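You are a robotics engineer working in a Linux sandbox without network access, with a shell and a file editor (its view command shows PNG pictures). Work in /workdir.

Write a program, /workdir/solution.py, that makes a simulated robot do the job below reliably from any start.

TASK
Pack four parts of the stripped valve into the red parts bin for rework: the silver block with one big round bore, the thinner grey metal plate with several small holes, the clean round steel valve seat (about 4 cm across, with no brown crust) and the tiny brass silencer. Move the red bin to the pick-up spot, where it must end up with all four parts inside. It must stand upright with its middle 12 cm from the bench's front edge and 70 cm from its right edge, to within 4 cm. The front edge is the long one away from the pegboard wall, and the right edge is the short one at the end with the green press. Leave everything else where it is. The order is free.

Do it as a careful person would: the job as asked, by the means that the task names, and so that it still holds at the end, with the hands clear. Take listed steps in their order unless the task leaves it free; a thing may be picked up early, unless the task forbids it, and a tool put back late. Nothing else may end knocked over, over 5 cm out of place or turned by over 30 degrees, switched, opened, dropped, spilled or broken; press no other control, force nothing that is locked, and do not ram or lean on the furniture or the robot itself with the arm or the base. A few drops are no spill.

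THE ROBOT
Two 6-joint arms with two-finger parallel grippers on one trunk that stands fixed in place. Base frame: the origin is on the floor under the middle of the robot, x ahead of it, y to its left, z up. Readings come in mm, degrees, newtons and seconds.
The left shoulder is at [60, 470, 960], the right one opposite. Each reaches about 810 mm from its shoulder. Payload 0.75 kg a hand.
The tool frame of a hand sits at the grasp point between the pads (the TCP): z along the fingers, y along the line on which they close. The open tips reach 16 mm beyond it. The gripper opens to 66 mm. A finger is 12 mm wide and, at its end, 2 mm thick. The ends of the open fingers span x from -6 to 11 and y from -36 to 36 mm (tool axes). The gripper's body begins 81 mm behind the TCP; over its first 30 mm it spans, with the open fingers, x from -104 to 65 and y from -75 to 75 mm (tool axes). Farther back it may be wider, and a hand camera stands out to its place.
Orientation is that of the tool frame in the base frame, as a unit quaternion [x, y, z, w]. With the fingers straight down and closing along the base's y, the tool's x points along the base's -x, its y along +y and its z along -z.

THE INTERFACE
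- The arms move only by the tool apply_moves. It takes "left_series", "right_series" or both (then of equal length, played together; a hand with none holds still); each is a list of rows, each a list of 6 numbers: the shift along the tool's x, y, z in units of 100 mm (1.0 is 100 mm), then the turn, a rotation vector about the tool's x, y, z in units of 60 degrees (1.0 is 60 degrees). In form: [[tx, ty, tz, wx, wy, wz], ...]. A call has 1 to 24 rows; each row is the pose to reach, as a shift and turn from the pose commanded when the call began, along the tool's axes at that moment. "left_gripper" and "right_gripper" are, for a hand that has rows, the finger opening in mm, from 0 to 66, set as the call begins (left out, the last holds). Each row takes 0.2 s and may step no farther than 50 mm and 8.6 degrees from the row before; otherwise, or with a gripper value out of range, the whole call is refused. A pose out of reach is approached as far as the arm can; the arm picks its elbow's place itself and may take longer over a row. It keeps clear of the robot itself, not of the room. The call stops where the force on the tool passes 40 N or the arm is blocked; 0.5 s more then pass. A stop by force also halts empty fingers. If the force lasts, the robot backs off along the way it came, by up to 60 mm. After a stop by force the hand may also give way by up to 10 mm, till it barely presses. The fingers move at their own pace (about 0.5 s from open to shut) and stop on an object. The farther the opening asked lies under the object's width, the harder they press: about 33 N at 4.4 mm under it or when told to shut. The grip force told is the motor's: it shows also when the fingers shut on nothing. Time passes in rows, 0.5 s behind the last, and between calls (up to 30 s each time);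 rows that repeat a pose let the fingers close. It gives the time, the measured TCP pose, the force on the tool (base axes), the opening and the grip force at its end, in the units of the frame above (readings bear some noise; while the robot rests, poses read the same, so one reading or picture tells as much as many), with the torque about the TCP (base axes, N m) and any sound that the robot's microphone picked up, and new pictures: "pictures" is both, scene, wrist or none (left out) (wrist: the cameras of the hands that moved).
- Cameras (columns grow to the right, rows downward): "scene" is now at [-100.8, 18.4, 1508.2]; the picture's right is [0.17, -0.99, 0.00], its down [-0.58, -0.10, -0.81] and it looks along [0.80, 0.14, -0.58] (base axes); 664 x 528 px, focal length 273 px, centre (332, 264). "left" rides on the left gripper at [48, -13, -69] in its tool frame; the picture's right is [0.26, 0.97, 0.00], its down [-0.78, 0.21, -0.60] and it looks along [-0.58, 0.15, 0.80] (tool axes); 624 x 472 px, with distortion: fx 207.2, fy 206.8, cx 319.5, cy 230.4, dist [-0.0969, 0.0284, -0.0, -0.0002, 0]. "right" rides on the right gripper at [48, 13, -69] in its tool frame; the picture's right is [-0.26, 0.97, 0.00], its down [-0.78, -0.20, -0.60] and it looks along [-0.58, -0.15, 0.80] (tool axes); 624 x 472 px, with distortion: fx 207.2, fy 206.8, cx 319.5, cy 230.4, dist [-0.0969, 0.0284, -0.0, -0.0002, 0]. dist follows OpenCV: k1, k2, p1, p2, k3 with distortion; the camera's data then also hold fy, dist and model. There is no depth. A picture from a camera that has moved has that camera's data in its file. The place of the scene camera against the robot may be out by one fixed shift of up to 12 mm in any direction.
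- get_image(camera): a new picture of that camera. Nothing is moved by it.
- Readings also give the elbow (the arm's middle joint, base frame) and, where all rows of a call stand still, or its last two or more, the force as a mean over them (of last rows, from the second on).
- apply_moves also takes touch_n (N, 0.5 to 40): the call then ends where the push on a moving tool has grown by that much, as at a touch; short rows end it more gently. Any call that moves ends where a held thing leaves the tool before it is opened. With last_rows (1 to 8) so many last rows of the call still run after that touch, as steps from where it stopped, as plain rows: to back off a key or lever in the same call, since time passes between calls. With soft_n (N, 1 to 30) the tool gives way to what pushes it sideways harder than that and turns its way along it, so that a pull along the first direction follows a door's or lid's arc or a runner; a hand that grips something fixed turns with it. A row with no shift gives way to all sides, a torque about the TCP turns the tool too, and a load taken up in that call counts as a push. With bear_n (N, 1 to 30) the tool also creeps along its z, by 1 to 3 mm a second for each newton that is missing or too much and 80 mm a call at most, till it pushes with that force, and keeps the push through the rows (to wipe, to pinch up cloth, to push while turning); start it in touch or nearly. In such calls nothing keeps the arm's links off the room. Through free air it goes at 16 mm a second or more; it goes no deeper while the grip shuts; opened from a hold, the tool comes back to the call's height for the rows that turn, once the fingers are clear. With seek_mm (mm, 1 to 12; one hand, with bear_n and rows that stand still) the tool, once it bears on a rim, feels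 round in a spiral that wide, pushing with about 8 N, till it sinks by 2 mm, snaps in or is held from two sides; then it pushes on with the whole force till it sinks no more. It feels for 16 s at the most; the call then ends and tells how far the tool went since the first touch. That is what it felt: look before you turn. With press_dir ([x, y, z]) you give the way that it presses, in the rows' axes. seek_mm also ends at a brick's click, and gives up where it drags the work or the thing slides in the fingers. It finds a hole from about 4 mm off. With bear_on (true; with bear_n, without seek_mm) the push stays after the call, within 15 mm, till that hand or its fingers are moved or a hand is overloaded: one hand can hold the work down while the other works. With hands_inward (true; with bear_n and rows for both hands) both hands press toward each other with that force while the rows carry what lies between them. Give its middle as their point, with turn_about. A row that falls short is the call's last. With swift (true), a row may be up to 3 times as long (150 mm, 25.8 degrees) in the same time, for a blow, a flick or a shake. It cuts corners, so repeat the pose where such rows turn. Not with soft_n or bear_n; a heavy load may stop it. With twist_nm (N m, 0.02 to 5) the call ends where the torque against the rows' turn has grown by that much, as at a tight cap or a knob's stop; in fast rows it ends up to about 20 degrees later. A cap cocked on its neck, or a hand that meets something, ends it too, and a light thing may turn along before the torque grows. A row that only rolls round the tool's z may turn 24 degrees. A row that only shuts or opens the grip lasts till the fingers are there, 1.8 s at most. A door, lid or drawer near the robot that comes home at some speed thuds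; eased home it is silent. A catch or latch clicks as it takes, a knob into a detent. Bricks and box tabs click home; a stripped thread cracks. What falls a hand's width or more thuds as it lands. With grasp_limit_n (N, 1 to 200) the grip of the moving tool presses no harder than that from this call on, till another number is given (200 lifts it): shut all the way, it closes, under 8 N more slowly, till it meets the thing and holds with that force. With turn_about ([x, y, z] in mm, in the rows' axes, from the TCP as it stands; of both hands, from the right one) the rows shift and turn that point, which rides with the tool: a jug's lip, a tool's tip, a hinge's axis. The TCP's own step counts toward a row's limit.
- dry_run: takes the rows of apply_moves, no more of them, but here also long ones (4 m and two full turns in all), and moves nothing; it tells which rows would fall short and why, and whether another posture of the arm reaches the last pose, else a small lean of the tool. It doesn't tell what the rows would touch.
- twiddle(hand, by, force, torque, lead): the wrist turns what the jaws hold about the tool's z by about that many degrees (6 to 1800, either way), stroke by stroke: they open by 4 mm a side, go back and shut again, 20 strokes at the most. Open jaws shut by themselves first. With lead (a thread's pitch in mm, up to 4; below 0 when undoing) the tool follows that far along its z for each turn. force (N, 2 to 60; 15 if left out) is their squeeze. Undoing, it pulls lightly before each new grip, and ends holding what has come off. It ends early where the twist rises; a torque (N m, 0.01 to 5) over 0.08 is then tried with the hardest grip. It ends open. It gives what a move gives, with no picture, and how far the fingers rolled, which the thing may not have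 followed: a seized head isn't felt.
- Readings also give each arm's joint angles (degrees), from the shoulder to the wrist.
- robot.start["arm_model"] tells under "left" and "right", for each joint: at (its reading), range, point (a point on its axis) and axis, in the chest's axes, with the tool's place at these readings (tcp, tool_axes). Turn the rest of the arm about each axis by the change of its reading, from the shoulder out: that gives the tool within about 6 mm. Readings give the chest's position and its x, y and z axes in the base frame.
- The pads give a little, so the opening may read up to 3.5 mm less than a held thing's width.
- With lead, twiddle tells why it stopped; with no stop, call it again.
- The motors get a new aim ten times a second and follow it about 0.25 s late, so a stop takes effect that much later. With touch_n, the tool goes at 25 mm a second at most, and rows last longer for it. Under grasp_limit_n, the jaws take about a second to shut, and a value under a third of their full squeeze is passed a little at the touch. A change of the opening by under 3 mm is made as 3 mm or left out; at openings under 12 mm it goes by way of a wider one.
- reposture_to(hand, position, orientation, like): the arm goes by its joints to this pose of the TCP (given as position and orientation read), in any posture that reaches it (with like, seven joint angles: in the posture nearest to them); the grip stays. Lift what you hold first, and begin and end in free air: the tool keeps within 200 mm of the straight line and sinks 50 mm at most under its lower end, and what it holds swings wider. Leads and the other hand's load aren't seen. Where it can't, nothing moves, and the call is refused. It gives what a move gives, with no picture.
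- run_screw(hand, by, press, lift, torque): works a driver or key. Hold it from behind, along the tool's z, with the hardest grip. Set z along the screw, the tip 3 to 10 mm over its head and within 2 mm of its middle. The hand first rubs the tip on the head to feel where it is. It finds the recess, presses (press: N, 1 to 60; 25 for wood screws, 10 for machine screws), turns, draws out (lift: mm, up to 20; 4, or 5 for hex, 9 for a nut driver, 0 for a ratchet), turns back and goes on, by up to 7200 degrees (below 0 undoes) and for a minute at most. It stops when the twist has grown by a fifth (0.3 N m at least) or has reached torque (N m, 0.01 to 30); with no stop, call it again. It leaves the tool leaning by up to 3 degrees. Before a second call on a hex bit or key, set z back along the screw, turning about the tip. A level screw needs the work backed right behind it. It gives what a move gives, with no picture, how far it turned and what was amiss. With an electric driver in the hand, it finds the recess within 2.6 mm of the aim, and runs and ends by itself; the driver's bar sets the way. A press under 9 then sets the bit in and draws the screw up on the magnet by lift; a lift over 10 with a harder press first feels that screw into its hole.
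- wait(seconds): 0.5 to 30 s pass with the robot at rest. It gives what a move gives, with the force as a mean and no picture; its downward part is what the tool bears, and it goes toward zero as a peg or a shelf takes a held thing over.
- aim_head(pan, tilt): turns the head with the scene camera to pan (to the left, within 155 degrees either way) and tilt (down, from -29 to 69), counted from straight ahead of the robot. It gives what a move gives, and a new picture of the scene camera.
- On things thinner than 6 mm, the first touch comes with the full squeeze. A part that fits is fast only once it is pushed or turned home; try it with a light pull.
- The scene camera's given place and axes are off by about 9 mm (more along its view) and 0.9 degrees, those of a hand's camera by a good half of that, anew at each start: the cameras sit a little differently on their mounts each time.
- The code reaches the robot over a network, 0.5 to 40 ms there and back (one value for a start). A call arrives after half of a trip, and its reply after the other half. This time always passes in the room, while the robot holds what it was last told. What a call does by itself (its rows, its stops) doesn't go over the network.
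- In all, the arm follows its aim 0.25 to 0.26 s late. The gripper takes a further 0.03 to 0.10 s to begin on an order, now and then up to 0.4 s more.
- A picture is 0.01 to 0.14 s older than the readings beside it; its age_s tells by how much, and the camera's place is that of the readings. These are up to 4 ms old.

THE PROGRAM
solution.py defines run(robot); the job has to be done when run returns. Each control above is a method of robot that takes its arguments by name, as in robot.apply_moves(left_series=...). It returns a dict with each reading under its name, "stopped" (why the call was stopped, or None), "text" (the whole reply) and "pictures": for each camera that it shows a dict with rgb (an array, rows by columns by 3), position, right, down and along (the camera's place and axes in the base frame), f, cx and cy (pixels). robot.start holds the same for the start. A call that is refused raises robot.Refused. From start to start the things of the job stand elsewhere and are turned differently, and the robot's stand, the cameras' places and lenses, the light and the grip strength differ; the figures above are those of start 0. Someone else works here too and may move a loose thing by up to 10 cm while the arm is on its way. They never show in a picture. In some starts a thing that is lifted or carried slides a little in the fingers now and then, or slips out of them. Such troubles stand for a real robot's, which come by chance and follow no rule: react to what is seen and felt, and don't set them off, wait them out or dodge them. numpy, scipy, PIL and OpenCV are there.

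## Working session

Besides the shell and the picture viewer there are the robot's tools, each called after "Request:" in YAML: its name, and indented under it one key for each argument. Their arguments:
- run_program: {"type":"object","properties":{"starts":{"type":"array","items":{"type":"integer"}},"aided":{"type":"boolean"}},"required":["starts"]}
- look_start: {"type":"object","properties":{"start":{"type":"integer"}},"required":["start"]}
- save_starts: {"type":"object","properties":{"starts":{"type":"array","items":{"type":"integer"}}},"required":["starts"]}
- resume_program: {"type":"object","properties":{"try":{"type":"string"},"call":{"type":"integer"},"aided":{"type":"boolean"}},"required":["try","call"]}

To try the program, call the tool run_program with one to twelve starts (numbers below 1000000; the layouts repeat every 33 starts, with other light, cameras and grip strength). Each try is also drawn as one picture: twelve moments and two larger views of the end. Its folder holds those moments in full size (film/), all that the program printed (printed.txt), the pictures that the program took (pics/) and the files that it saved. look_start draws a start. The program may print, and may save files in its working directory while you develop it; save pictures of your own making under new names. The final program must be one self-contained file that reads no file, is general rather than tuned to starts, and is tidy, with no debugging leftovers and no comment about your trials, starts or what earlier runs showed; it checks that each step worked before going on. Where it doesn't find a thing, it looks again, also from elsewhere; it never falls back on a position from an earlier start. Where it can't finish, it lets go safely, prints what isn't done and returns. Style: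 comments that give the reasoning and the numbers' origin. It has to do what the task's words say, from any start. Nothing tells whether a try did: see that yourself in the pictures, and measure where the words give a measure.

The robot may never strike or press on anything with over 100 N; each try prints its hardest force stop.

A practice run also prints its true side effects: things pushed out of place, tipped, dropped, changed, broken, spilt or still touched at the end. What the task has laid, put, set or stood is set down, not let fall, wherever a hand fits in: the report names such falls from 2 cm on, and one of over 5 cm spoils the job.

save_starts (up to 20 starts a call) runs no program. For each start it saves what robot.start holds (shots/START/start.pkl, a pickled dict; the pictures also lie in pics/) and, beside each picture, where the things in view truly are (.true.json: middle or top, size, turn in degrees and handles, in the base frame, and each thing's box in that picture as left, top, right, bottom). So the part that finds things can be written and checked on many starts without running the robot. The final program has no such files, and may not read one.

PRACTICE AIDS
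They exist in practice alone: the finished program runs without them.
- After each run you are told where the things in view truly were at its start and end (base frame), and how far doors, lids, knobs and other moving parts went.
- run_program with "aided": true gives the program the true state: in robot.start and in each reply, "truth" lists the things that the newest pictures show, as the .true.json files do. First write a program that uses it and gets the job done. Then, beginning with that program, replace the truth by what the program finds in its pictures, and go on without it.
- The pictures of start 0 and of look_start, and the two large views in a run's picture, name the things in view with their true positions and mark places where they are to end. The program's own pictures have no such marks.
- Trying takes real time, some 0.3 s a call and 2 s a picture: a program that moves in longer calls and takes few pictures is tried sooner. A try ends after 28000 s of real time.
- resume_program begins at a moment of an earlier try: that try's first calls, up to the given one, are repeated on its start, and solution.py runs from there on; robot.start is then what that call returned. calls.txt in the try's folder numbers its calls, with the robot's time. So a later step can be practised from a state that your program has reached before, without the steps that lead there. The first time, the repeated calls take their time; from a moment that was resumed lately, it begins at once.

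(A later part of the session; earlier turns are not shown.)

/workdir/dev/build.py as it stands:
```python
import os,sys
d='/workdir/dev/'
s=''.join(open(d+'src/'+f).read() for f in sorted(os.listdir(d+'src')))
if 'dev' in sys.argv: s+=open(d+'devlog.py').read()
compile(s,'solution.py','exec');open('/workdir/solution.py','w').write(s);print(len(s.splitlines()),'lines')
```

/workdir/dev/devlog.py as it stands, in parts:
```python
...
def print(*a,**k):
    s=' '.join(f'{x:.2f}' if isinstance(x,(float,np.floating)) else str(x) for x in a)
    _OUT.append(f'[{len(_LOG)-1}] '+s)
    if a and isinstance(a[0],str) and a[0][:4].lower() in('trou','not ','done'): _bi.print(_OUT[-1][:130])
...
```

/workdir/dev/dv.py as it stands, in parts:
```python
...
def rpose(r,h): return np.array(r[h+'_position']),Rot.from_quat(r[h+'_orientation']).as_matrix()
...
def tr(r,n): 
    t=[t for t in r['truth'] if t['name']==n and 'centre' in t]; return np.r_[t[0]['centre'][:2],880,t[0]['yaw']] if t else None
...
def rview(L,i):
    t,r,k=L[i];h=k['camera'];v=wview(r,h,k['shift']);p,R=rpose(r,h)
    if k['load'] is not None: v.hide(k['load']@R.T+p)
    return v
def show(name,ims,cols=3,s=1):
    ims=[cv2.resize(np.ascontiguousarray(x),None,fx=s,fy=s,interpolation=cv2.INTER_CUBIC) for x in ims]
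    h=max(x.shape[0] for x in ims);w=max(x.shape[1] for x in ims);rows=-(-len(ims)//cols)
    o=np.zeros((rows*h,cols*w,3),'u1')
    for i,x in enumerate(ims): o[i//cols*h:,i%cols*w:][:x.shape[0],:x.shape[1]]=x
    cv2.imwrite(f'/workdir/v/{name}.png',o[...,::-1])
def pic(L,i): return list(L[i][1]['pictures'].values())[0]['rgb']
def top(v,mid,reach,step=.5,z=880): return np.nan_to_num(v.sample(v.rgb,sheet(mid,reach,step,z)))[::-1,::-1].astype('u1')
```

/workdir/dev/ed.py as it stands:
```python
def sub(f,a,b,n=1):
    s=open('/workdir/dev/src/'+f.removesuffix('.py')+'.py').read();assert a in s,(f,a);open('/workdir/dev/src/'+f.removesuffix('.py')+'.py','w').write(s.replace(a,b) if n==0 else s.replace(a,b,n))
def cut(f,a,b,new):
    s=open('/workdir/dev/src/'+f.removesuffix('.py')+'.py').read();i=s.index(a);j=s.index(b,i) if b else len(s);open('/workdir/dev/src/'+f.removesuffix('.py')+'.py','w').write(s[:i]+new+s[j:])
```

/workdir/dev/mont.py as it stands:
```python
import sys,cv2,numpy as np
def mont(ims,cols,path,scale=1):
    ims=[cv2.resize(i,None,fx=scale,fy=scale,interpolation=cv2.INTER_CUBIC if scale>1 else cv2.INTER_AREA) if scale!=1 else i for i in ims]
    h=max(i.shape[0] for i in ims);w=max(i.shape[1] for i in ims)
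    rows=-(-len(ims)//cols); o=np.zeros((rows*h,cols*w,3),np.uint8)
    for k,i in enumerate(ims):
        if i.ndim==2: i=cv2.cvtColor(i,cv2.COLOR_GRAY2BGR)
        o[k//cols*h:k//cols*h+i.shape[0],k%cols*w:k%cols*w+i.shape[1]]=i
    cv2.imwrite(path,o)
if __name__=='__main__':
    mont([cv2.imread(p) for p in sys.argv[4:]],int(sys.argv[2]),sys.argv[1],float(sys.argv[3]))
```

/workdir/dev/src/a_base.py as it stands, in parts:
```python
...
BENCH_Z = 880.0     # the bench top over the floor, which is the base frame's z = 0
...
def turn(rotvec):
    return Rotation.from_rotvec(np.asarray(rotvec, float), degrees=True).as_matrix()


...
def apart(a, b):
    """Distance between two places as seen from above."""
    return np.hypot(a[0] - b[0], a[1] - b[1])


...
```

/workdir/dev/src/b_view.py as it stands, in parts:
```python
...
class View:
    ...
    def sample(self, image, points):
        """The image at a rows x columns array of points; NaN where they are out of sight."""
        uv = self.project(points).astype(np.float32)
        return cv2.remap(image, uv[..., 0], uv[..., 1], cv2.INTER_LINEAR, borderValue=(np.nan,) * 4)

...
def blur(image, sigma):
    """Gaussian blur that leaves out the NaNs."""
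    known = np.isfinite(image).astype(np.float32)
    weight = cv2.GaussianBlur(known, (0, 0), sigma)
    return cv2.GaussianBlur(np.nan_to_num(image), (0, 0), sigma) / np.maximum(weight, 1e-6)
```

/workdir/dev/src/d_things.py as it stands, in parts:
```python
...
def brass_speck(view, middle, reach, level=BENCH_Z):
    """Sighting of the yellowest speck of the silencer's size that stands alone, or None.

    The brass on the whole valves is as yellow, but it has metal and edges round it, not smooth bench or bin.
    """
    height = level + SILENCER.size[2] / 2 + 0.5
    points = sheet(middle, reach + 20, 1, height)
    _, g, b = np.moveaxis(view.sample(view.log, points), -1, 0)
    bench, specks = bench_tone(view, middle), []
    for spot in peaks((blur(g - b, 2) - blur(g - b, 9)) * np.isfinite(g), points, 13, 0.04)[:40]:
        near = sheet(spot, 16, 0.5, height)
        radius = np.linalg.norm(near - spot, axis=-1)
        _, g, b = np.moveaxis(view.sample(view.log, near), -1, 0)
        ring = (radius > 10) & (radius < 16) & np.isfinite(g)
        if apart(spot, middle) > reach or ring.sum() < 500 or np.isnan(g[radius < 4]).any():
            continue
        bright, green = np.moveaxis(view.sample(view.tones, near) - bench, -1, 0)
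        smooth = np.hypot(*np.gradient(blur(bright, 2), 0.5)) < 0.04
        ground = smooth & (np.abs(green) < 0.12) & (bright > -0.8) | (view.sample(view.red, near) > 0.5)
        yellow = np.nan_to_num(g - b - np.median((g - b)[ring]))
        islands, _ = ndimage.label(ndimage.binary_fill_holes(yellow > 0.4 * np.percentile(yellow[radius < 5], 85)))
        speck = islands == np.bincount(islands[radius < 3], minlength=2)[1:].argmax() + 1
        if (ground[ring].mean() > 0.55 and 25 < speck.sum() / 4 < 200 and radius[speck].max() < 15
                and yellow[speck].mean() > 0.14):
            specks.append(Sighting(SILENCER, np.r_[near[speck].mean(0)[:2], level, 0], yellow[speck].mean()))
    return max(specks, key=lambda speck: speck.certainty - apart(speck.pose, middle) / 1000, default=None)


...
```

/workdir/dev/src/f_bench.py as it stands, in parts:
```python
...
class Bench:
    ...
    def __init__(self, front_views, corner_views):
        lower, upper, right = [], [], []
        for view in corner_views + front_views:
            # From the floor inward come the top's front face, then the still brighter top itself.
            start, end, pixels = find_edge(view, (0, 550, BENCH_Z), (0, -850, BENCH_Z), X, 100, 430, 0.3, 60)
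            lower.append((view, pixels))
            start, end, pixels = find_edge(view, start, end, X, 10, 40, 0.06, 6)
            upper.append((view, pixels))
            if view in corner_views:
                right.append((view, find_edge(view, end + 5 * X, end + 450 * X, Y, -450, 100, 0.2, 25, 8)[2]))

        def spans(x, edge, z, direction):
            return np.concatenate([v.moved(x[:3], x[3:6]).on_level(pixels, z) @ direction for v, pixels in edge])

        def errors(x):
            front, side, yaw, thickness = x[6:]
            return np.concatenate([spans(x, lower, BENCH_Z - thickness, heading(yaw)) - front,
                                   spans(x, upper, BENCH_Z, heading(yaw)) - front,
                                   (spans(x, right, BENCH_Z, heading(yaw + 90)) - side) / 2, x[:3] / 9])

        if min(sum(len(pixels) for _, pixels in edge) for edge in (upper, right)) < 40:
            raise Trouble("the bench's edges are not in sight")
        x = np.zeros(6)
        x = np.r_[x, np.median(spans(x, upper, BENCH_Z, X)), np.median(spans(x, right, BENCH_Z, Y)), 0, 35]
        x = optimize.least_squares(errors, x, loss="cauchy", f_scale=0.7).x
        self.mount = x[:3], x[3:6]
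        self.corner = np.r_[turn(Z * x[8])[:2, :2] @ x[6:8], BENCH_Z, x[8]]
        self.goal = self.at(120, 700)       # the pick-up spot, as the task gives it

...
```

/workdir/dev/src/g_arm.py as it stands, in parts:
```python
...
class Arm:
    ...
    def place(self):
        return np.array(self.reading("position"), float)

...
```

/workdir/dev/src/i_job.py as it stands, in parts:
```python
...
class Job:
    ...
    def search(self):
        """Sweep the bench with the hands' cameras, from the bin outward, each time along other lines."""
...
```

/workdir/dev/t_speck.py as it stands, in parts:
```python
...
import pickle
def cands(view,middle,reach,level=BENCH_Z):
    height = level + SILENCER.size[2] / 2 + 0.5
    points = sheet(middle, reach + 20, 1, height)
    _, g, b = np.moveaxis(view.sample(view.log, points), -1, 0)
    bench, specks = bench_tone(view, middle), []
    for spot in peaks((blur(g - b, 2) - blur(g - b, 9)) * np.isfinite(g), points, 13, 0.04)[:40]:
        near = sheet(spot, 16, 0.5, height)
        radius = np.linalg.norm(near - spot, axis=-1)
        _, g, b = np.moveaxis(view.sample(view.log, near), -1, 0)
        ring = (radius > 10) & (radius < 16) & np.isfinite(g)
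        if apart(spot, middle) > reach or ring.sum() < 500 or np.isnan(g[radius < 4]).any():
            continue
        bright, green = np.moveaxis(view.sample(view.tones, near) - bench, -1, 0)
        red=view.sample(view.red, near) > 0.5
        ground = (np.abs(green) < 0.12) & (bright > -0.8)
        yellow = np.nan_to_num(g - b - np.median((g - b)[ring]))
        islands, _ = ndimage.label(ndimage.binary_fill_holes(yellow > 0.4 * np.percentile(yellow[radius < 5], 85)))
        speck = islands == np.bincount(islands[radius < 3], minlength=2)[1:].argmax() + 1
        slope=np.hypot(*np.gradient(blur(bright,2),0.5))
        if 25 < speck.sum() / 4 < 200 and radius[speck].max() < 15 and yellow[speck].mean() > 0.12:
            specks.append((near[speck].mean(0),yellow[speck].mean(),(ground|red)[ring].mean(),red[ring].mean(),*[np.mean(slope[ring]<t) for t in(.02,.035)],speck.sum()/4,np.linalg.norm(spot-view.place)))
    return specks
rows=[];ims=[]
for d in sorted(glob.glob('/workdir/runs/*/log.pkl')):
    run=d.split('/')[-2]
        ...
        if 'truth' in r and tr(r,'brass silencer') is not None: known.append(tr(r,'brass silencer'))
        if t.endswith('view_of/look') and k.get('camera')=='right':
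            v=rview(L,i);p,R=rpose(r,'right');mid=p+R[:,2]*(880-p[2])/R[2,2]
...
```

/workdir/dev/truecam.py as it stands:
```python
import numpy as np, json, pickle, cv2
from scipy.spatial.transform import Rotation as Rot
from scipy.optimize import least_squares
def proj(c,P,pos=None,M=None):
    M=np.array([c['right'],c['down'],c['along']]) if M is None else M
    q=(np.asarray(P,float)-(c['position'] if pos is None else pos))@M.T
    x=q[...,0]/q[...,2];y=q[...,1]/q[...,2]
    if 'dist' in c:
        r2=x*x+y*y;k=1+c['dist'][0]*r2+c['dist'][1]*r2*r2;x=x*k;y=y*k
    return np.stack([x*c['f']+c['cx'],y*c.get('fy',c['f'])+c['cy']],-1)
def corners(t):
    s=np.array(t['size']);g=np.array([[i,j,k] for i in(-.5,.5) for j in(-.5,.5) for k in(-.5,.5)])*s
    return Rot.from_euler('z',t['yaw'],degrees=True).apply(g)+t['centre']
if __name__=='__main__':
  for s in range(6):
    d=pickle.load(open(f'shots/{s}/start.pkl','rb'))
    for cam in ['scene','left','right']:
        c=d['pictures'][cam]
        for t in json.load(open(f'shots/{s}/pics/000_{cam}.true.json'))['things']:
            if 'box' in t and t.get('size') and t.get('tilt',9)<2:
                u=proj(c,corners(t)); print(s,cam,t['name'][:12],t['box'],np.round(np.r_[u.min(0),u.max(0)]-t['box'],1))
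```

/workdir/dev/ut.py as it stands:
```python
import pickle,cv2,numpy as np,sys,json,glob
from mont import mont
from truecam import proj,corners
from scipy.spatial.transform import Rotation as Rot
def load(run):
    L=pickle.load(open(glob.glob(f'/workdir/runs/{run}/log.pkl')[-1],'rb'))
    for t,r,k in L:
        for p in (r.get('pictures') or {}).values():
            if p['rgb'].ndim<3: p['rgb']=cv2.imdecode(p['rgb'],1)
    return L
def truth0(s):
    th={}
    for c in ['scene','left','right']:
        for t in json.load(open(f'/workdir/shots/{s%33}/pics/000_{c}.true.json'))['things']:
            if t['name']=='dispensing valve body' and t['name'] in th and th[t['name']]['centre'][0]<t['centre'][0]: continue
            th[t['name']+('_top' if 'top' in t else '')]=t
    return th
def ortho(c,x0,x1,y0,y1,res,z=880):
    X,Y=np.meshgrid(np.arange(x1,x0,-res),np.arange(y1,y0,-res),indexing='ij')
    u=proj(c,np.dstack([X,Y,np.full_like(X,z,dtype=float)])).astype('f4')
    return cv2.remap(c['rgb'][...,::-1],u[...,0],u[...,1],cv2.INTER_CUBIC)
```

Request:
run_program:
  starts: [2,4,5,0]
  aided: true

```text
start 2: the program ran to its end; ended at 286 s after 241 calls; force stops 0; side effects: none; picture: runs/015_start2/film.png
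truly, at the start (base frame, mm): valve seat middle [456.0, 121.0, 899.0], turned -92.0 degrees; rework bin top [393.0, -7.0, 884.0], turned 6.0 degrees; brass silencer middle [454.0, -130.0, 886.0], turned 18.0 degrees; cylinder block middle [304.0, 171.0, 894.0], turned 173.0 degrees; manifold plate middle [391.0, 348.0, 888.0], turned 163.0 degrees; rework bin middle [393.0, -7.0, 920.0], turned 6.0 degrees; workbench top top [580.0, 100.0, 880.0], turned -90.0 degrees; dust cap middle [555.0, -205.0, 948.0], turned -86.0 degrees; dispensing valve body middle [554.0, -205.0, 916.0], turned -86.0 degrees; gland nut middle [603.0, 214.0, 891.0], turned to 0.0 degrees (shut 0.0, open 360.0); coil connector middle [609.0, 237.0, 891.0], turned -88.0 degrees; grease brush middle [600.0, 335.0, 883.0], turned 2.0 degrees; dust cap middle [650.0, -210.0, 948.0], turned -97.0 degrees; solenoid valve middle [665.0, 233.0, 891.0], turned -88.0 degrees
truly, at the end (base frame, mm): valve seat middle [456.0, 121.0, 899.0], turned -92.0 degrees; rework bin top [326.0, -263.0, 884.0], turned 7.0 degrees; cylinder block middle [304.0, 171.0, 894.0], turned 173.0 degrees; manifold plate middle [391.0, 348.0, 888.0], turned 163.0 degrees; rework bin middle [326.0, -263.0, 920.0], turned 7.0 degrees; workbench top top [580.0, 100.0, 880.0], turned -90.0 degrees; test record slip middle [325.0, -766.0, 881.0], its own corners [[275.0, -732.0, 880.0], [275.0, -800.0, 880.0], [375.0, -800.0, 880.0], [375.0, -732.0, 880.0]], 100% lying open; blue rag middle [379.0, -593.0, 881.0], its own corners [[241.0, -476.0, 881.0], [257.0, -714.0, 881.0], [500.0, -702.0, 881.0], [485.0, -464.0, 882.0]], 100% lying open; test record slip middle [329.0, -838.0, 881.0], its own corners [[279.0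, -804.0, 880.0], [279.0, -872.0, 880.0], [379.0, -872.0, 880.0], [379.0, -804.0, 880.0]], 100% lying open; ink pad middle [435.0, -795.0, 886.0], turned -88.0 degrees; test record slip middle [325.0, -910.0, 881.0], its own corners [[275.0, -876.0, 880.0], [275.0, -944.0, 881.0], [375.0, -944.0, 880.0], [375.0, -876.0, 880.0]], 100% lying open; rubber stamp middle [440.0, -895.0, 918.0], turned -90.0 degrees; stem guide block middle [545.0, -730.0, 895.0], turned -82.0 degrees; solenoid coil middle [540.0, 575.0, 895.0], turned -80.0 degrees; stem guide block middle [540.0, -815.0, 895.0], turned -96.0 degrees; cross screwdriver middle [555.0, -570.0, 895.0], turned 86.0 degrees
truly, parts that move: gland nut turns from 0 (shut) to 360 (open) degrees: 0 at the start, 0 to 0 on the way, 0 at the end; vice jaw slides from 0 (shut) to 80 (open) mm: 0 at the start, 0 to 0 on the way, 0 at the end; parts scale tare button slides from 0 (shut) to 2 (open) mm: -0 at the start, -0 to -0 on the way, -0 at the end; bronze bush slides from 0 (shut) to 10 (open) mm: 0 at the start, 0 to 0 on the way, 0 at the end; coil tester switch turns from -25 (shut) to 25 (open) degrees: -25 at the start, -25 to -25 on the way, -25 at the end; measure button slides from 0 (shut) to 3 (open) mm: -0 at the start, -0 to -0 on the way, -0 at the end; vice screw bar turns from 0 (shut) to 200 (open) degrees: 0 at the start, 0 to 0 on the way, 0 at the end; clamp pad slides from 0 (shut) to 3 (open) mm: -0 at the start, -0 to -0 on the way, -0 at the end
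[67] trouble: the silencer is not where it was
[134] trouble: the silencer is no longer under the hand
[155] trouble: the silencer is no longer under the hand
[176] trouble: the silencer is no longer under the hand
[197] trouble: the silencer is no longer under the hand
[218] trouble: the silencer is no longer under the hand
[239] trouble: the silencer is no longer under the hand
[241] not done []

start 4: the program ran to its end; ended at 543 s after 457 calls; force stops 0; side effects: none; picture: runs/015_start4/film.png
truly, at the start (base frame, mm): valve seat middle [415.0, 159.0, 899.0], turned 110.0 degrees; rework bin top [291.0, -41.0, 884.0], turned -18.0 degrees; brass silencer middle [396.0, -168.0, 886.0], turned -88.0 degrees; cylinder block middle [274.0, 257.0, 894.0], turned 46.0 degrees; manifold plate middle [436.0, 305.0, 888.0], turned 43.0 degrees; rework bin middle [291.0, -41.0, 920.0], turned -18.0 degrees; workbench top top [530.0, 150.0, 880.0], turned -90.0 degrees; dust cap middle [505.0, -155.0, 948.0], turned -86.0 degrees; dispensing valve body middle [504.0, -155.0, 916.0], turned -86.0 degrees; gland nut middle [553.0, 264.0, 891.0], turned to 0.0 degrees (shut 0.0, open 360.0); coil connector middle [559.0, 287.0, 891.0], turned -88.0 degrees; dust cap middle [600.0, -160.0, 948.0], turned -97.0 degrees; dispensing valve body middle [599.0, -160.0, 916.0], turned -97.0 degrees; measure button middle [515.0, 455.0, 918.0], slid to -0.0 (shut 0.0, open 3.0); solenoid valve middle [615.0, 283.0, 891.0], turned -88.0 degrees; grease brush middle [550.0, 385.0, 883.0], turned 2.0 degrees
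truly, at the end (base frame, mm): valve seat middle [330.0, -136.0, 903.0], turned 104.0 degrees; rework bin top [320.0, -183.0, 884.0], turned -16.0 degrees; cylinder block middle [303.0, -173.0, 898.0], turned -106.0 degrees; manifold plate middle [307.0, -225.0, 892.0], turned -100.0 degrees; rework bin middle [320.0, -183.0, 920.0], turned -16.0 degrees; workbench top top [530.0, 150.0, 880.0], turned -90.0 degrees; test record slip middle [275.0, -716.0, 881.0], its own corners [[225.0, -682.0, 880.0], [225.0, -750.0, 880.0], [325.0, -750.0, 880.0], [325.0, -682.0, 880.0]], 100% lying open; test record slip middle [279.0, -788.0, 881.0], its own corners [[229.0, -754.0, 880.0], [229.0, -822.0, 880.0], [329.0, -822.0, 880.0], [329.0, -754.0, 880.0]], 100% lying open; blue rag middle [329.0, -543.0, 881.0], its own corners [[191.0, -426.0, 881.0], [207.0, -664.0, 881.0], [450.0, -652.0, 881.0], [435.0, -414.0, 882.0]], 100% lying open; ink pad middle [385.0, -745.0, 886.0], turned -88.0 degrees; test record slip middle [275.0, -860.0, 881.0], its own corners [[225.0, -826.0, 880.0], [225.0, -894.0, 881.0], [325.0, -894.0, 880.0], [325.0, -826.0, 880.0]], 100% lying open; rubber stamp middle [390.0, -845.0, 918.0], turned -90.0 degrees; solenoid coil middle [490.0, 625.0, 895.0], turned -80.0 degrees; stem guide block middle [495.0, -680.0, 895.0], turned -82.0 degrees; stem guide block middle [490.0, -765.0, 895.0], turned -96.0 degrees; coil tester switch middle [478.0, 525.0, 892.0], turned to -25.0 degrees (shut -25.0, open 25.0)
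truly, parts that move: gland nut turns from 0 (shut) to 360 (open) degrees: 0 at the start, 0 to 0 on the way, 0 at the end; measure button slides from 0 (shut) to 3 (open) mm: -0 at the start, -0 to -0 on the way, -0 at the end; parts scale tare button slides from 0 (shut) to 2 (open) mm: -0 at the start, -0 to -0 on the way, -0 at the end; vice jaw slides from 0 (shut) to 80 (open) mm: 0 at the start, 0 to 0 on the way, 0 at the end; bronze bush slides from 0 (shut) to 10 (open) mm: 0 at the start, 0 to 0 on the way, 0 at the end; override button slides from 0 (shut) to 2 (open) mm: -0 at the start, -0 to -0 on the way, -0 at the end; coil tester switch turns from -25 (shut) to 25 (open) degrees: -25 at the start, -25 to -25 on the way, -25 at the end; clamp pad slides from 0 (shut) to 3 (open) mm: -0 at the start, -0 to -0 on the way, -0 at the end
[78] trouble: the silencer is no longer under the hand
[457] done ['silencer', 'plate', 'block', 'seat']

start 5: the program ran to its end; ended at 580 s after 483 calls; force stops 0; side effects: none; picture: runs/015_start5/film.png
truly, at the start (base frame, mm): valve seat middle [415.0, 171.0, 899.0], turned -9.0 degrees; rework bin top [336.0, -3.0, 884.0], turned 97.0 degrees; brass silencer middle [356.0, -247.0, 886.0], turned 6.0 degrees; cylinder block middle [355.0, 131.0, 894.0], turned 166.0 degrees; manifold plate middle [284.0, 303.0, 888.0], turned 115.0 degrees; rework bin middle [336.0, -3.0, 920.0], turned 97.0 degrees; workbench top top [530.0, 100.0, 880.0], turned -90.0 degrees; dust cap middle [505.0, -205.0, 948.0], turned -86.0 degrees; dispensing valve body middle [504.0, -205.0, 916.0], turned -86.0 degrees; gland nut middle [553.0, 214.0, 891.0], turned to 0.0 degrees (shut 0.0,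 open 360.0); dust cap middle [600.0, -210.0, 948.0], turned -97.0 degrees; coil connector middle [559.0, 237.0, 891.0], turned -88.0 degrees; dispensing valve body middle [599.0, -210.0, 916.0], turned -97.0 degrees; piston middle [631.0, 121.0, 894.0], turned 96.0 degrees; solenoid valve middle [615.0, 233.0, 891.0], turned -88.0 degrees; grease brush middle [550.0, 335.0, 883.0], turned 2.0 degrees
truly, at the end (base frame, mm): valve seat middle [266.0, -238.0, 903.0], turned 91.0 degrees; rework bin top [311.0, -234.0, 884.0], turned 94.0 degrees; cylinder block middle [308.0, -255.0, 898.0], turned -177.0 degrees; manifold plate middle [353.0, -228.0, 892.0], turned -174.0 degrees; rework bin middle [311.0, -234.0, 920.0], turned 94.0 degrees; workbench top top [530.0, 100.0, 880.0], turned -90.0 degrees; test record slip middle [275.0, -766.0, 881.0], its own corners [[225.0, -732.0, 880.0], [225.0, -800.0, 880.0], [325.0, -800.0, 880.0], [325.0, -732.0, 880.0]], 100% lying open; blue rag middle [329.0, -593.0, 881.0], its own corners [[191.0, -476.0, 881.0], [207.0, -714.0, 881.0], [450.0, -702.0, 881.0], [435.0, -464.0, 882.0]], 100% lying open; test record slip middle [279.0, -838.0, 881.0], its own corners [[229.0, -804.0, 880.0], [229.0, -872.0, 880.0], [329.0, -872.0, 880.0], [329.0, -804.0, 880.0]], 100% lying open; ink pad middle [385.0, -795.0, 886.0], turned -88.0 degrees; test record slip middle [275.0, -910.0, 881.0], its own corners [[225.0, -876.0, 880.0], [225.0, -944.0, 881.0], [325.0, -944.0, 880.0], [325.0, -876.0, 880.0]], 100% lying open; rubber stamp middle [390.0, -895.0, 918.0], turned -90.0 degrees; stem guide block middle [495.0, -730.0, 895.0], turned -82.0 degrees; solenoid coil middle [490.0, 575.0, 895.0], turned -80.0 degrees; stem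 guide block middle [490.0, -815.0, 895.0], turned -96.0 degrees; cross screwdriver middle [505.0, -570.0, 895.0], turned 86.0 degrees
truly, parts that move: gland nut turns from 0 (shut) to 360 (open) degrees: 0 at the start, 0 to 0 on the way, 0 at the end; vice jaw slides from 0 (shut) to 80 (open) mm: 0 at the start, 0 to 0 on the way, 0 at the end; coil tester switch turns from -25 (shut) to 25 (open) degrees: -25 at the start, -25 to -25 on the way, -25 at the end; bronze bush slides from 0 (shut) to 10 (open) mm: 0 at the start, 0 to 0 on the way, 0 at the end; parts scale tare button slides from 0 (shut) to 2 (open) mm: -0 at the start, -0 to -0 on the way, -0 at the end; measure button slides from 0 (shut) to 3 (open) mm: -0 at the start, -0 to -0 on the way, -0 at the end; clamp pad slides from 0 (shut) to 3 (open) mm: -0 at the start, -0 to -0 on the way, -0 at the end; clamp bar turns from -3 (shut) to 90 (open) degrees: 82 at the start, 82 to 82 on the way, 82 at the end
[382] trouble: stopped in row 5 (left hand): the held thing left the tool; the commanded pose is now the measured one
[483] done ['silencer', 'plate', 'block', 'seat']

start 0: the program ran to its end; ended at 506 s after 427 calls; force stops 0; side effects: none; picture: runs/015_start0/film.png
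truly, at the start (base frame, mm): valve seat middle [551.0, 241.0, 899.0], turned -76.0 degrees; rework bin top [424.0, -71.0, 884.0], turned -3.0 degrees; cylinder block middle [322.0, 112.0, 894.0], turned -176.0 degrees; manifold plate middle [363.0, 372.0, 888.0], turned 155.0 degrees; rework bin middle [424.0, -71.0, 920.0], turned -3.0 degrees; workbench top top [630.0, 150.0, 880.0], turned -90.0 degrees; dust cap middle [605.0, -155.0, 948.0], turned -86.0 degrees; vice jaw middle [310.0, 1010.0, 950.0], slid to 0.0 (shut 0.0, open 80.0); vice screw bar middle [235.0, 1010.0, 926.0], turned to 0.0 degrees (shut 0.0, open 200.0); dispensing valve body middle [604.0, -155.0, 916.0], turned -86.0 degrees; solenoid coil middle [590.0, 625.0, 895.0], turned -80.0 degrees; coil tester switch middle [578.0, 525.0, 892.0], turned to -25.0 degrees (shut -25.0, open 25.0)
truly, at the end (base frame, mm): valve seat middle [412.0, -139.0, 903.0], turned -78.0 degrees; cylinder block middle [390.0, -179.0, 898.0], turned 86.0 degrees; manifold plate middle [407.0, -227.0, 892.0], turned 89.0 degrees; rework bin middle [409.0, -186.0, 920.0], turned -4.0 degrees; workbench top top [630.0, 150.0, 880.0], turned -90.0 degrees; test record slip middle [375.0, -716.0, 881.0], its own corners [[325.0, -682.0, 880.0], [325.0, -750.0, 880.0], [425.0, -750.0, 880.0], [425.0, -682.0, 880.0]], 100% lying open; test record slip middle [379.0, -788.0, 881.0], its own corners [[329.0, -754.0, 880.0], [329.0, -822.0, 880.0], [429.0, -822.0, 880.0], [429.0, -754.0, 880.0]], 100% lying open; test record slip middle [375.0, -860.0, 881.0], its own corners [[325.0, -826.0, 880.0], [325.0, -894.0, 881.0], [425.0, -894.0, 880.0], [425.0, -826.0, 880.0]], 100% lying open; blue rag middle [429.0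, -543.0, 881.0], its own corners [[291.0, -426.0, 881.0], [307.0, -664.0, 881.0], [550.0, -652.0, 881.0], [535.0, -414.0, 882.0]], 100% lying open; ink pad middle [485.0, -745.0, 886.0], turned -88.0 degrees; rubber stamp middle [490.0, -845.0, 918.0], turned -90.0 degrees
truly, parts that move: vice jaw slides from 0 (shut) to 80 (open) mm: 0 at the start, 0 to 0 on the way, 0 at the end; vice screw bar turns from 0 (shut) to 200 (open) degrees: 0 at the start, 0 to 0 on the way, 0 at the end; coil tester switch turns from -25 (shut) to 25 (open) degrees: -25 at the start, -25 to -25 on the way, -25 at the end; gland nut turns from 0 (shut) to 360 (open) degrees: 0 at the start, 0 to 0 on the way, 0 at the end; measure button slides from 0 (shut) to 3 (open) mm: -0 at the start, -0 to -0 on the way, -0 at the end; clamp pad slides from 0 (shut) to 3 (open) mm: -0 at the start, -0 to -0 on the way, -0 at the end; clamp bar turns from -3 (shut) to 90 (open) degrees: 82 at the start, 82 to 82 on the way, 82 at the end; toggle clamp turns from 0 (shut) to 95 (open) degrees: 95 at the start, 95 to 95 on the way, 95 at the end
[427] done ['silencer', 'plate', 'block', 'seat']
```

```bash
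cd /workdir/dev; cat > st.py <<'E'
from ut import *
import re
for d in sorted(glob.glob('/workdir/runs/*/out.txt')):
    run=d.split('/')[-2]
    if int(run[:3])<int(sys.argv[1]): continue
    s=int(run.split('start')[1]);bx,by=truth0(s)['workbench top_top']['top'][:2];t=open(d).read()
    m=re.search(r'bench \[([^\]]*)\]',t);b=re.findall(r'bin at \[([^\]]*)\]',t)
    if m: c=[float(x) for x in m[1].split()];print(run,'corner err %.1f %.1f yaw %.1f'%(c[0]-bx+330,c[1]-by+1050,c[3]),'goal',bx-210,by-350,b)
E
python st.py 10; cd ../runs; head -22 015_start2/out.txt | cut -c1-150; sed -n 5,9p 015_start4/out.txt | cut -c1-150; cd ../dev; cat > t1.py <<'E'
from dv import *
src=open('t_speck.py').read();exec(src[src.index('def cands'):src.index('rows=[]')])
ims=[]
for run,i in [('015_start2',65),('015_start2',67),('015_start2',134),('015_start4',78)]:
    L=load(run);v=rview(L,i);p,R=rpose(L[i][1],'right');mid=p+R[:,2]*(880-p[2])/R[2,2];ims.append(pic(L,i))
    for c in cands(v,mid,170 if i<70 else 30): print(run,i,c[0]-mid,' '.join('%.2f'%x for x in c[1:]))
show('a',ims,2,1)
E
python t1.py
```

```text
010_start9 corner err -5.1 4.3 yaw 0.0 goal 370.0 -250.0 []
011_start9 corner err -5.5 5.4 yaw 0.0 goal 370.0 -250.0 []
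012_start1 corner err -2.1 14.4 yaw -0.0 goal 370.0 -300.0 []
012_start9 corner err -5.8 4.8 yaw 0.0 goal 370.0 -250.0 []
013_start1 corner err -2.9 14.5 yaw -0.0 goal 370.0 -300.0 ['106.3 709.8']
014_start1 corner err -2.0 14.0 yaw -0.0 goal 370.0 -300.0 ['119.4 709.2']
014_start2 corner err -6.0 5.5 yaw 0.0 goal 370.0 -250.0 []
014_start4 corner err -7.0 16.5 yaw -0.0 goal 320.0 -200.0 []
014_start5 corner err -11.8 8.8 yaw -0.1 goal 320.0 -250.0 []
015_start0 corner err -11.7 18.1 yaw -0.0 goal 420.0 -200.0 ['107.3 703.7']
015_start2 corner err -5.9 4.5 yaw -0.0 goal 370.0 -250.0 []
015_start4 corner err -7.4 16.7 yaw -0.0 goal 320.0 -200.0 ['118.8 707.1']
015_start5 corner err -11.3 8.4 yaw -0.0 goal 320.0 -250.0 ['110.9 708.8']
[30] bin check [-2.5  2.7 -0.4 -0.3] 0.04
[45] bin carry 0.01 2.30
[48] bin carry 0.01 2.30
[51] bin carry 0.01 2.30
[67] trouble: the silencer is not where it was
[80] bin check [-2.2  2.5 -0.7  0.1] 0.03
[94] bin carry 0.01 2.30
[97] bin carry 0.01 2.30
[100] bin carry 0.02 2.30
[116] fetch silencer (9, 9, 11) [ 456.3 -128.5  880.     0. ] 0.43
[120] sight silencer [-0.7  0.2  0.   0. ] 0.48
[122] sight silencer [-0.   0.2  0.   0. ] 0.55
[134] sight silencer None None
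[134] trouble: the silencer is no longer under the hand
[138] fetch silencer (9, 9, 11) [ 456.1 -128.7  880.     0. ] 0.40
[142] sight silencer [-0.5  0.3  0.   0. ] 0.49
[144] sight silencer [-0.2  0.4  0.   0. ] 0.55
[155] sight silencer None None
[155] trouble: the silencer is no longer under the hand
[159] fetch silencer (9, 9, 11) [ 456.2 -128.5  880.     0. ] 0.42
[163] sight silencer [-0.7  0.1  0.   0. ] 0.48
[165] sight silencer [-0.1  0.3  0.   0. ] 0.55
[71] fetch silencer (9, 9, 11) [ 389.3 -166.4  880.     0. ] 0.50
[75] sight silencer [ 3.3 -0.5  0.   0. ] 0.55
[78] sight silencer None None
[78] trouble: the silencer is no longer under the hand
[84] fetch silencer (9, 9, 11) [ 331.2 -153.9  880.     0. ] 0.49
015_start2 67 [-1.5  2.   6. ] 0.41 0.56 0.00 0.92 1.00 45.75 240.18
015_start2 67 [118.2 -69.2   6. ] 0.33 0.79 0.02 0.11 0.31 103.00 287.67
015_start2 134 [-1.7 -0.6  6. ] 0.56 0.96 0.00 0.07 0.42 83.75 87.44
```

View /workdir/v/a.png

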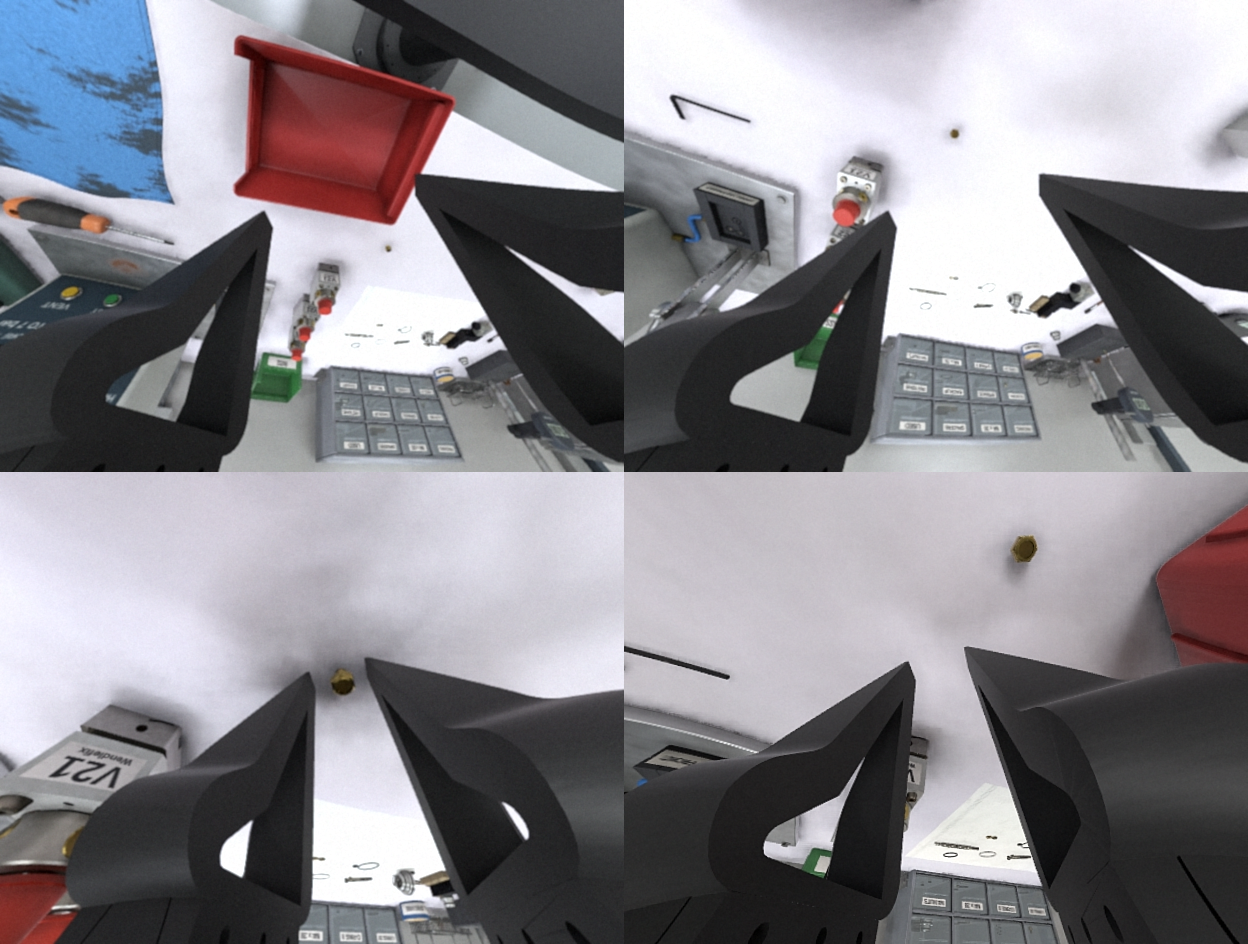

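```bash
cd /workdir/dev; cat > t_speck2.py <<'E'
from dv import *
src=open('t_speck.py').read();exec(src[src.index('def cands'):src.index('rows=[]')].replace('*[np.mean(slope[ring]<t) for t in(.02,.035)]','np.mean(((slope<.04)&(bright>-.8)|red)[ring]),np.median(green[ring])'))
rows=[];ims=[]
for d in sorted(glob.glob('/workdir/runs/*/log.pkl')):
    run=d.split('/')[-2]
    if int(run[:3])<int(sys.argv[1]): continue
    L=load(run);known=[]
    for i,(t,r,k) in enumerate(L):
        if 'truth' in r and tr(r,'brass silencer') is not None: known.append(tr(r,'brass silencer'))
    for i,(t,r,k) in enumerate(L):
        if t.endswith('view_of/look'):
            v=rview(L,i);p,R=rpose(r,k['camera']);mid=p+R[:,2]*(880-p[2])/R[2,2]
            for c in cands(v,mid,170):
                true=any(apart(c[0],q)<28 for q in known)
                if c[3]<.5 and (true or c[4]>.4): rows.append((true,run,i,*c));
                if not true and c[3]<.5 and c[4]>.4: ims.append(top(v,c[0],30,.3,886))
for r in sorted(rows,key=lambda r:(r[0],r[7])):
    if (r[0] and (r[7]<.9 or r[4]<.25 or r[5]<.8)) or (not r[0]): print(r[:3],r[3][:2],' '.join('%.2f'%x for x in r[4:]))
print(len(rows),sum(r[0] for r in rows));show('a',ims[:32],8)
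E
python t_speck2.py 7
```

```text
(False, '015_start5', 70) [ 532.7 -216.8] 0.26 0.31 0.01 0.41 0.17 96.25 327.07
(False, '013_start1', 516) [ 571.7 -263. ] 0.18 0.45 0.01 0.41 0.12 83.25 307.36
(False, '014_start5', 70) [ 533.2 -216.7] 0.26 0.34 0.01 0.42 0.15 103.50 327.19
(False, '015_start4', 71) [ 509.6 -129.4] 0.23 0.45 0.08 0.43 0.11 80.25 282.95
(False, '013_start1', 556) [ 556.  -244.6] 0.13 0.45 0.09 0.43 0.12 68.25 269.66
(False, '015_start4', 82) [ 509.5 -127.6] 0.25 0.46 0.10 0.44 0.08 77.00 294.35
(False, '014_start5', 70) [ 524.3 -190.6] 0.14 0.49 0.11 0.44 0.07 83.00 327.27
(False, '014_start2', 68) [ 678.5 -214. ] 0.27 0.54 0.00 0.46 0.09 89.00 293.30
(False, '015_start0', 28) [ 626.6 -132.1] 0.20 0.50 0.07 0.48 0.06 89.00 313.36
(False, '015_start0', 28) [ 634.9 -159.4] 0.22 0.52 0.03 0.48 0.07 132.00 314.57
(False, '014_start2', 68) [ 560.5 -211.3] 0.12 0.55 0.18 0.49 0.06 70.00 235.33
(False, '015_start0', 74) [ 619.8 -154.1] 0.38 0.45 0.09 0.51 0.10 94.50 256.22
(False, '014_start1', 260) [450.4 173. ] 0.12 0.58 0.00 0.54 0.03 38.25 280.64
(False, '015_start4', 71) [ 516.7 -157.2] 0.17 0.50 0.07 0.54 0.08 83.00 283.27
(False, '013_start1', 479) [ 566.  -241.6] 0.28 0.51 0.16 0.54 0.10 91.50 284.08
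(False, '013_start1', 481) [ 662.6 -282.1] 0.14 0.65 0.01 0.55 0.03 91.50 312.29
(False, '014_start4', 70) [ 517.  -156.5] 0.17 0.52 0.07 0.59 0.05 86.00 284.77
(False, '015_start4', 82) [ 517.1 -155.7] 0.20 0.50 0.06 0.60 0.07 73.75 294.00
(True, '014_start1', 20) [ 530.6 -209.6] 0.37 0.85 0.00 0.83 -0.09 78.75 266.19
(True, '013_start1', 20) [ 530.9 -209.9] 0.38 1.00 0.00 0.89 -0.05 75.25 267.26
(True, '014_start2', 66) [ 455.7 -128.4] 0.41 0.53 0.00 1.00 -0.12 45.00 239.89
(True, '014_start5', 26) [ 374.2 -263.6] 0.24 1.00 0.00 1.00 -0.01 77.25 303.04
(True, '015_start2', 67) [ 456.  -128.4] 0.41 0.56 0.00 1.00 -0.12 45.75 240.18
58 40
```

View /workdir/v/a.png

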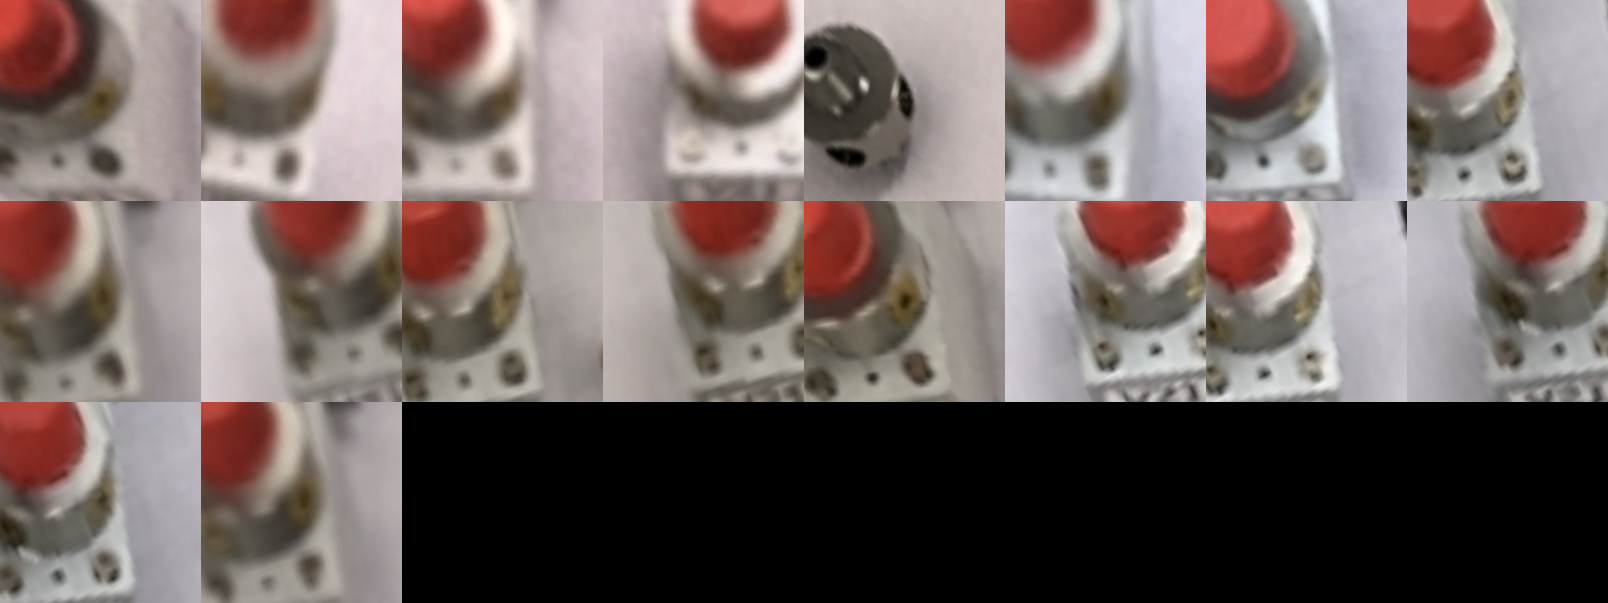

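```bash
cd /workdir/dev; cat > e.py <<'E'
from ed import *
cut('d_things','        smooth = np.hypot(','        yellow = np.nan_to_num','''        # Close to the bench the fingers' own shadows make edges, so there only the colour counts.
        smooth = (np.hypot(*np.gradient(blur(bright, 2), 0.5)) < 0.04) | (view.place[2] - level < 140)
        ground = smooth & (green < 0.12) & (bright > -0.8) | (view.sample(view.red, near) > 0.5)
''')
sub('d_things','ground[ring].mean() > 0.55','ground[ring].mean() > 0.68')
sub('f_bench','''        self.corner = np.r_[turn(Z * x[8])[:2, :2] @ x[6:8], BENCH_Z, x[8]]''','''        # The right edge is seen at a flat angle and comes out one pixel too near, which is 8 mm there.
        self.corner = np.r_[turn(Z * x[8])[:2, :2] @ (x[6:8] - [0, 8]), BENCH_Z, x[8]]''')
E
python e.py; python build.py dev
```

```text
1353 lines
```

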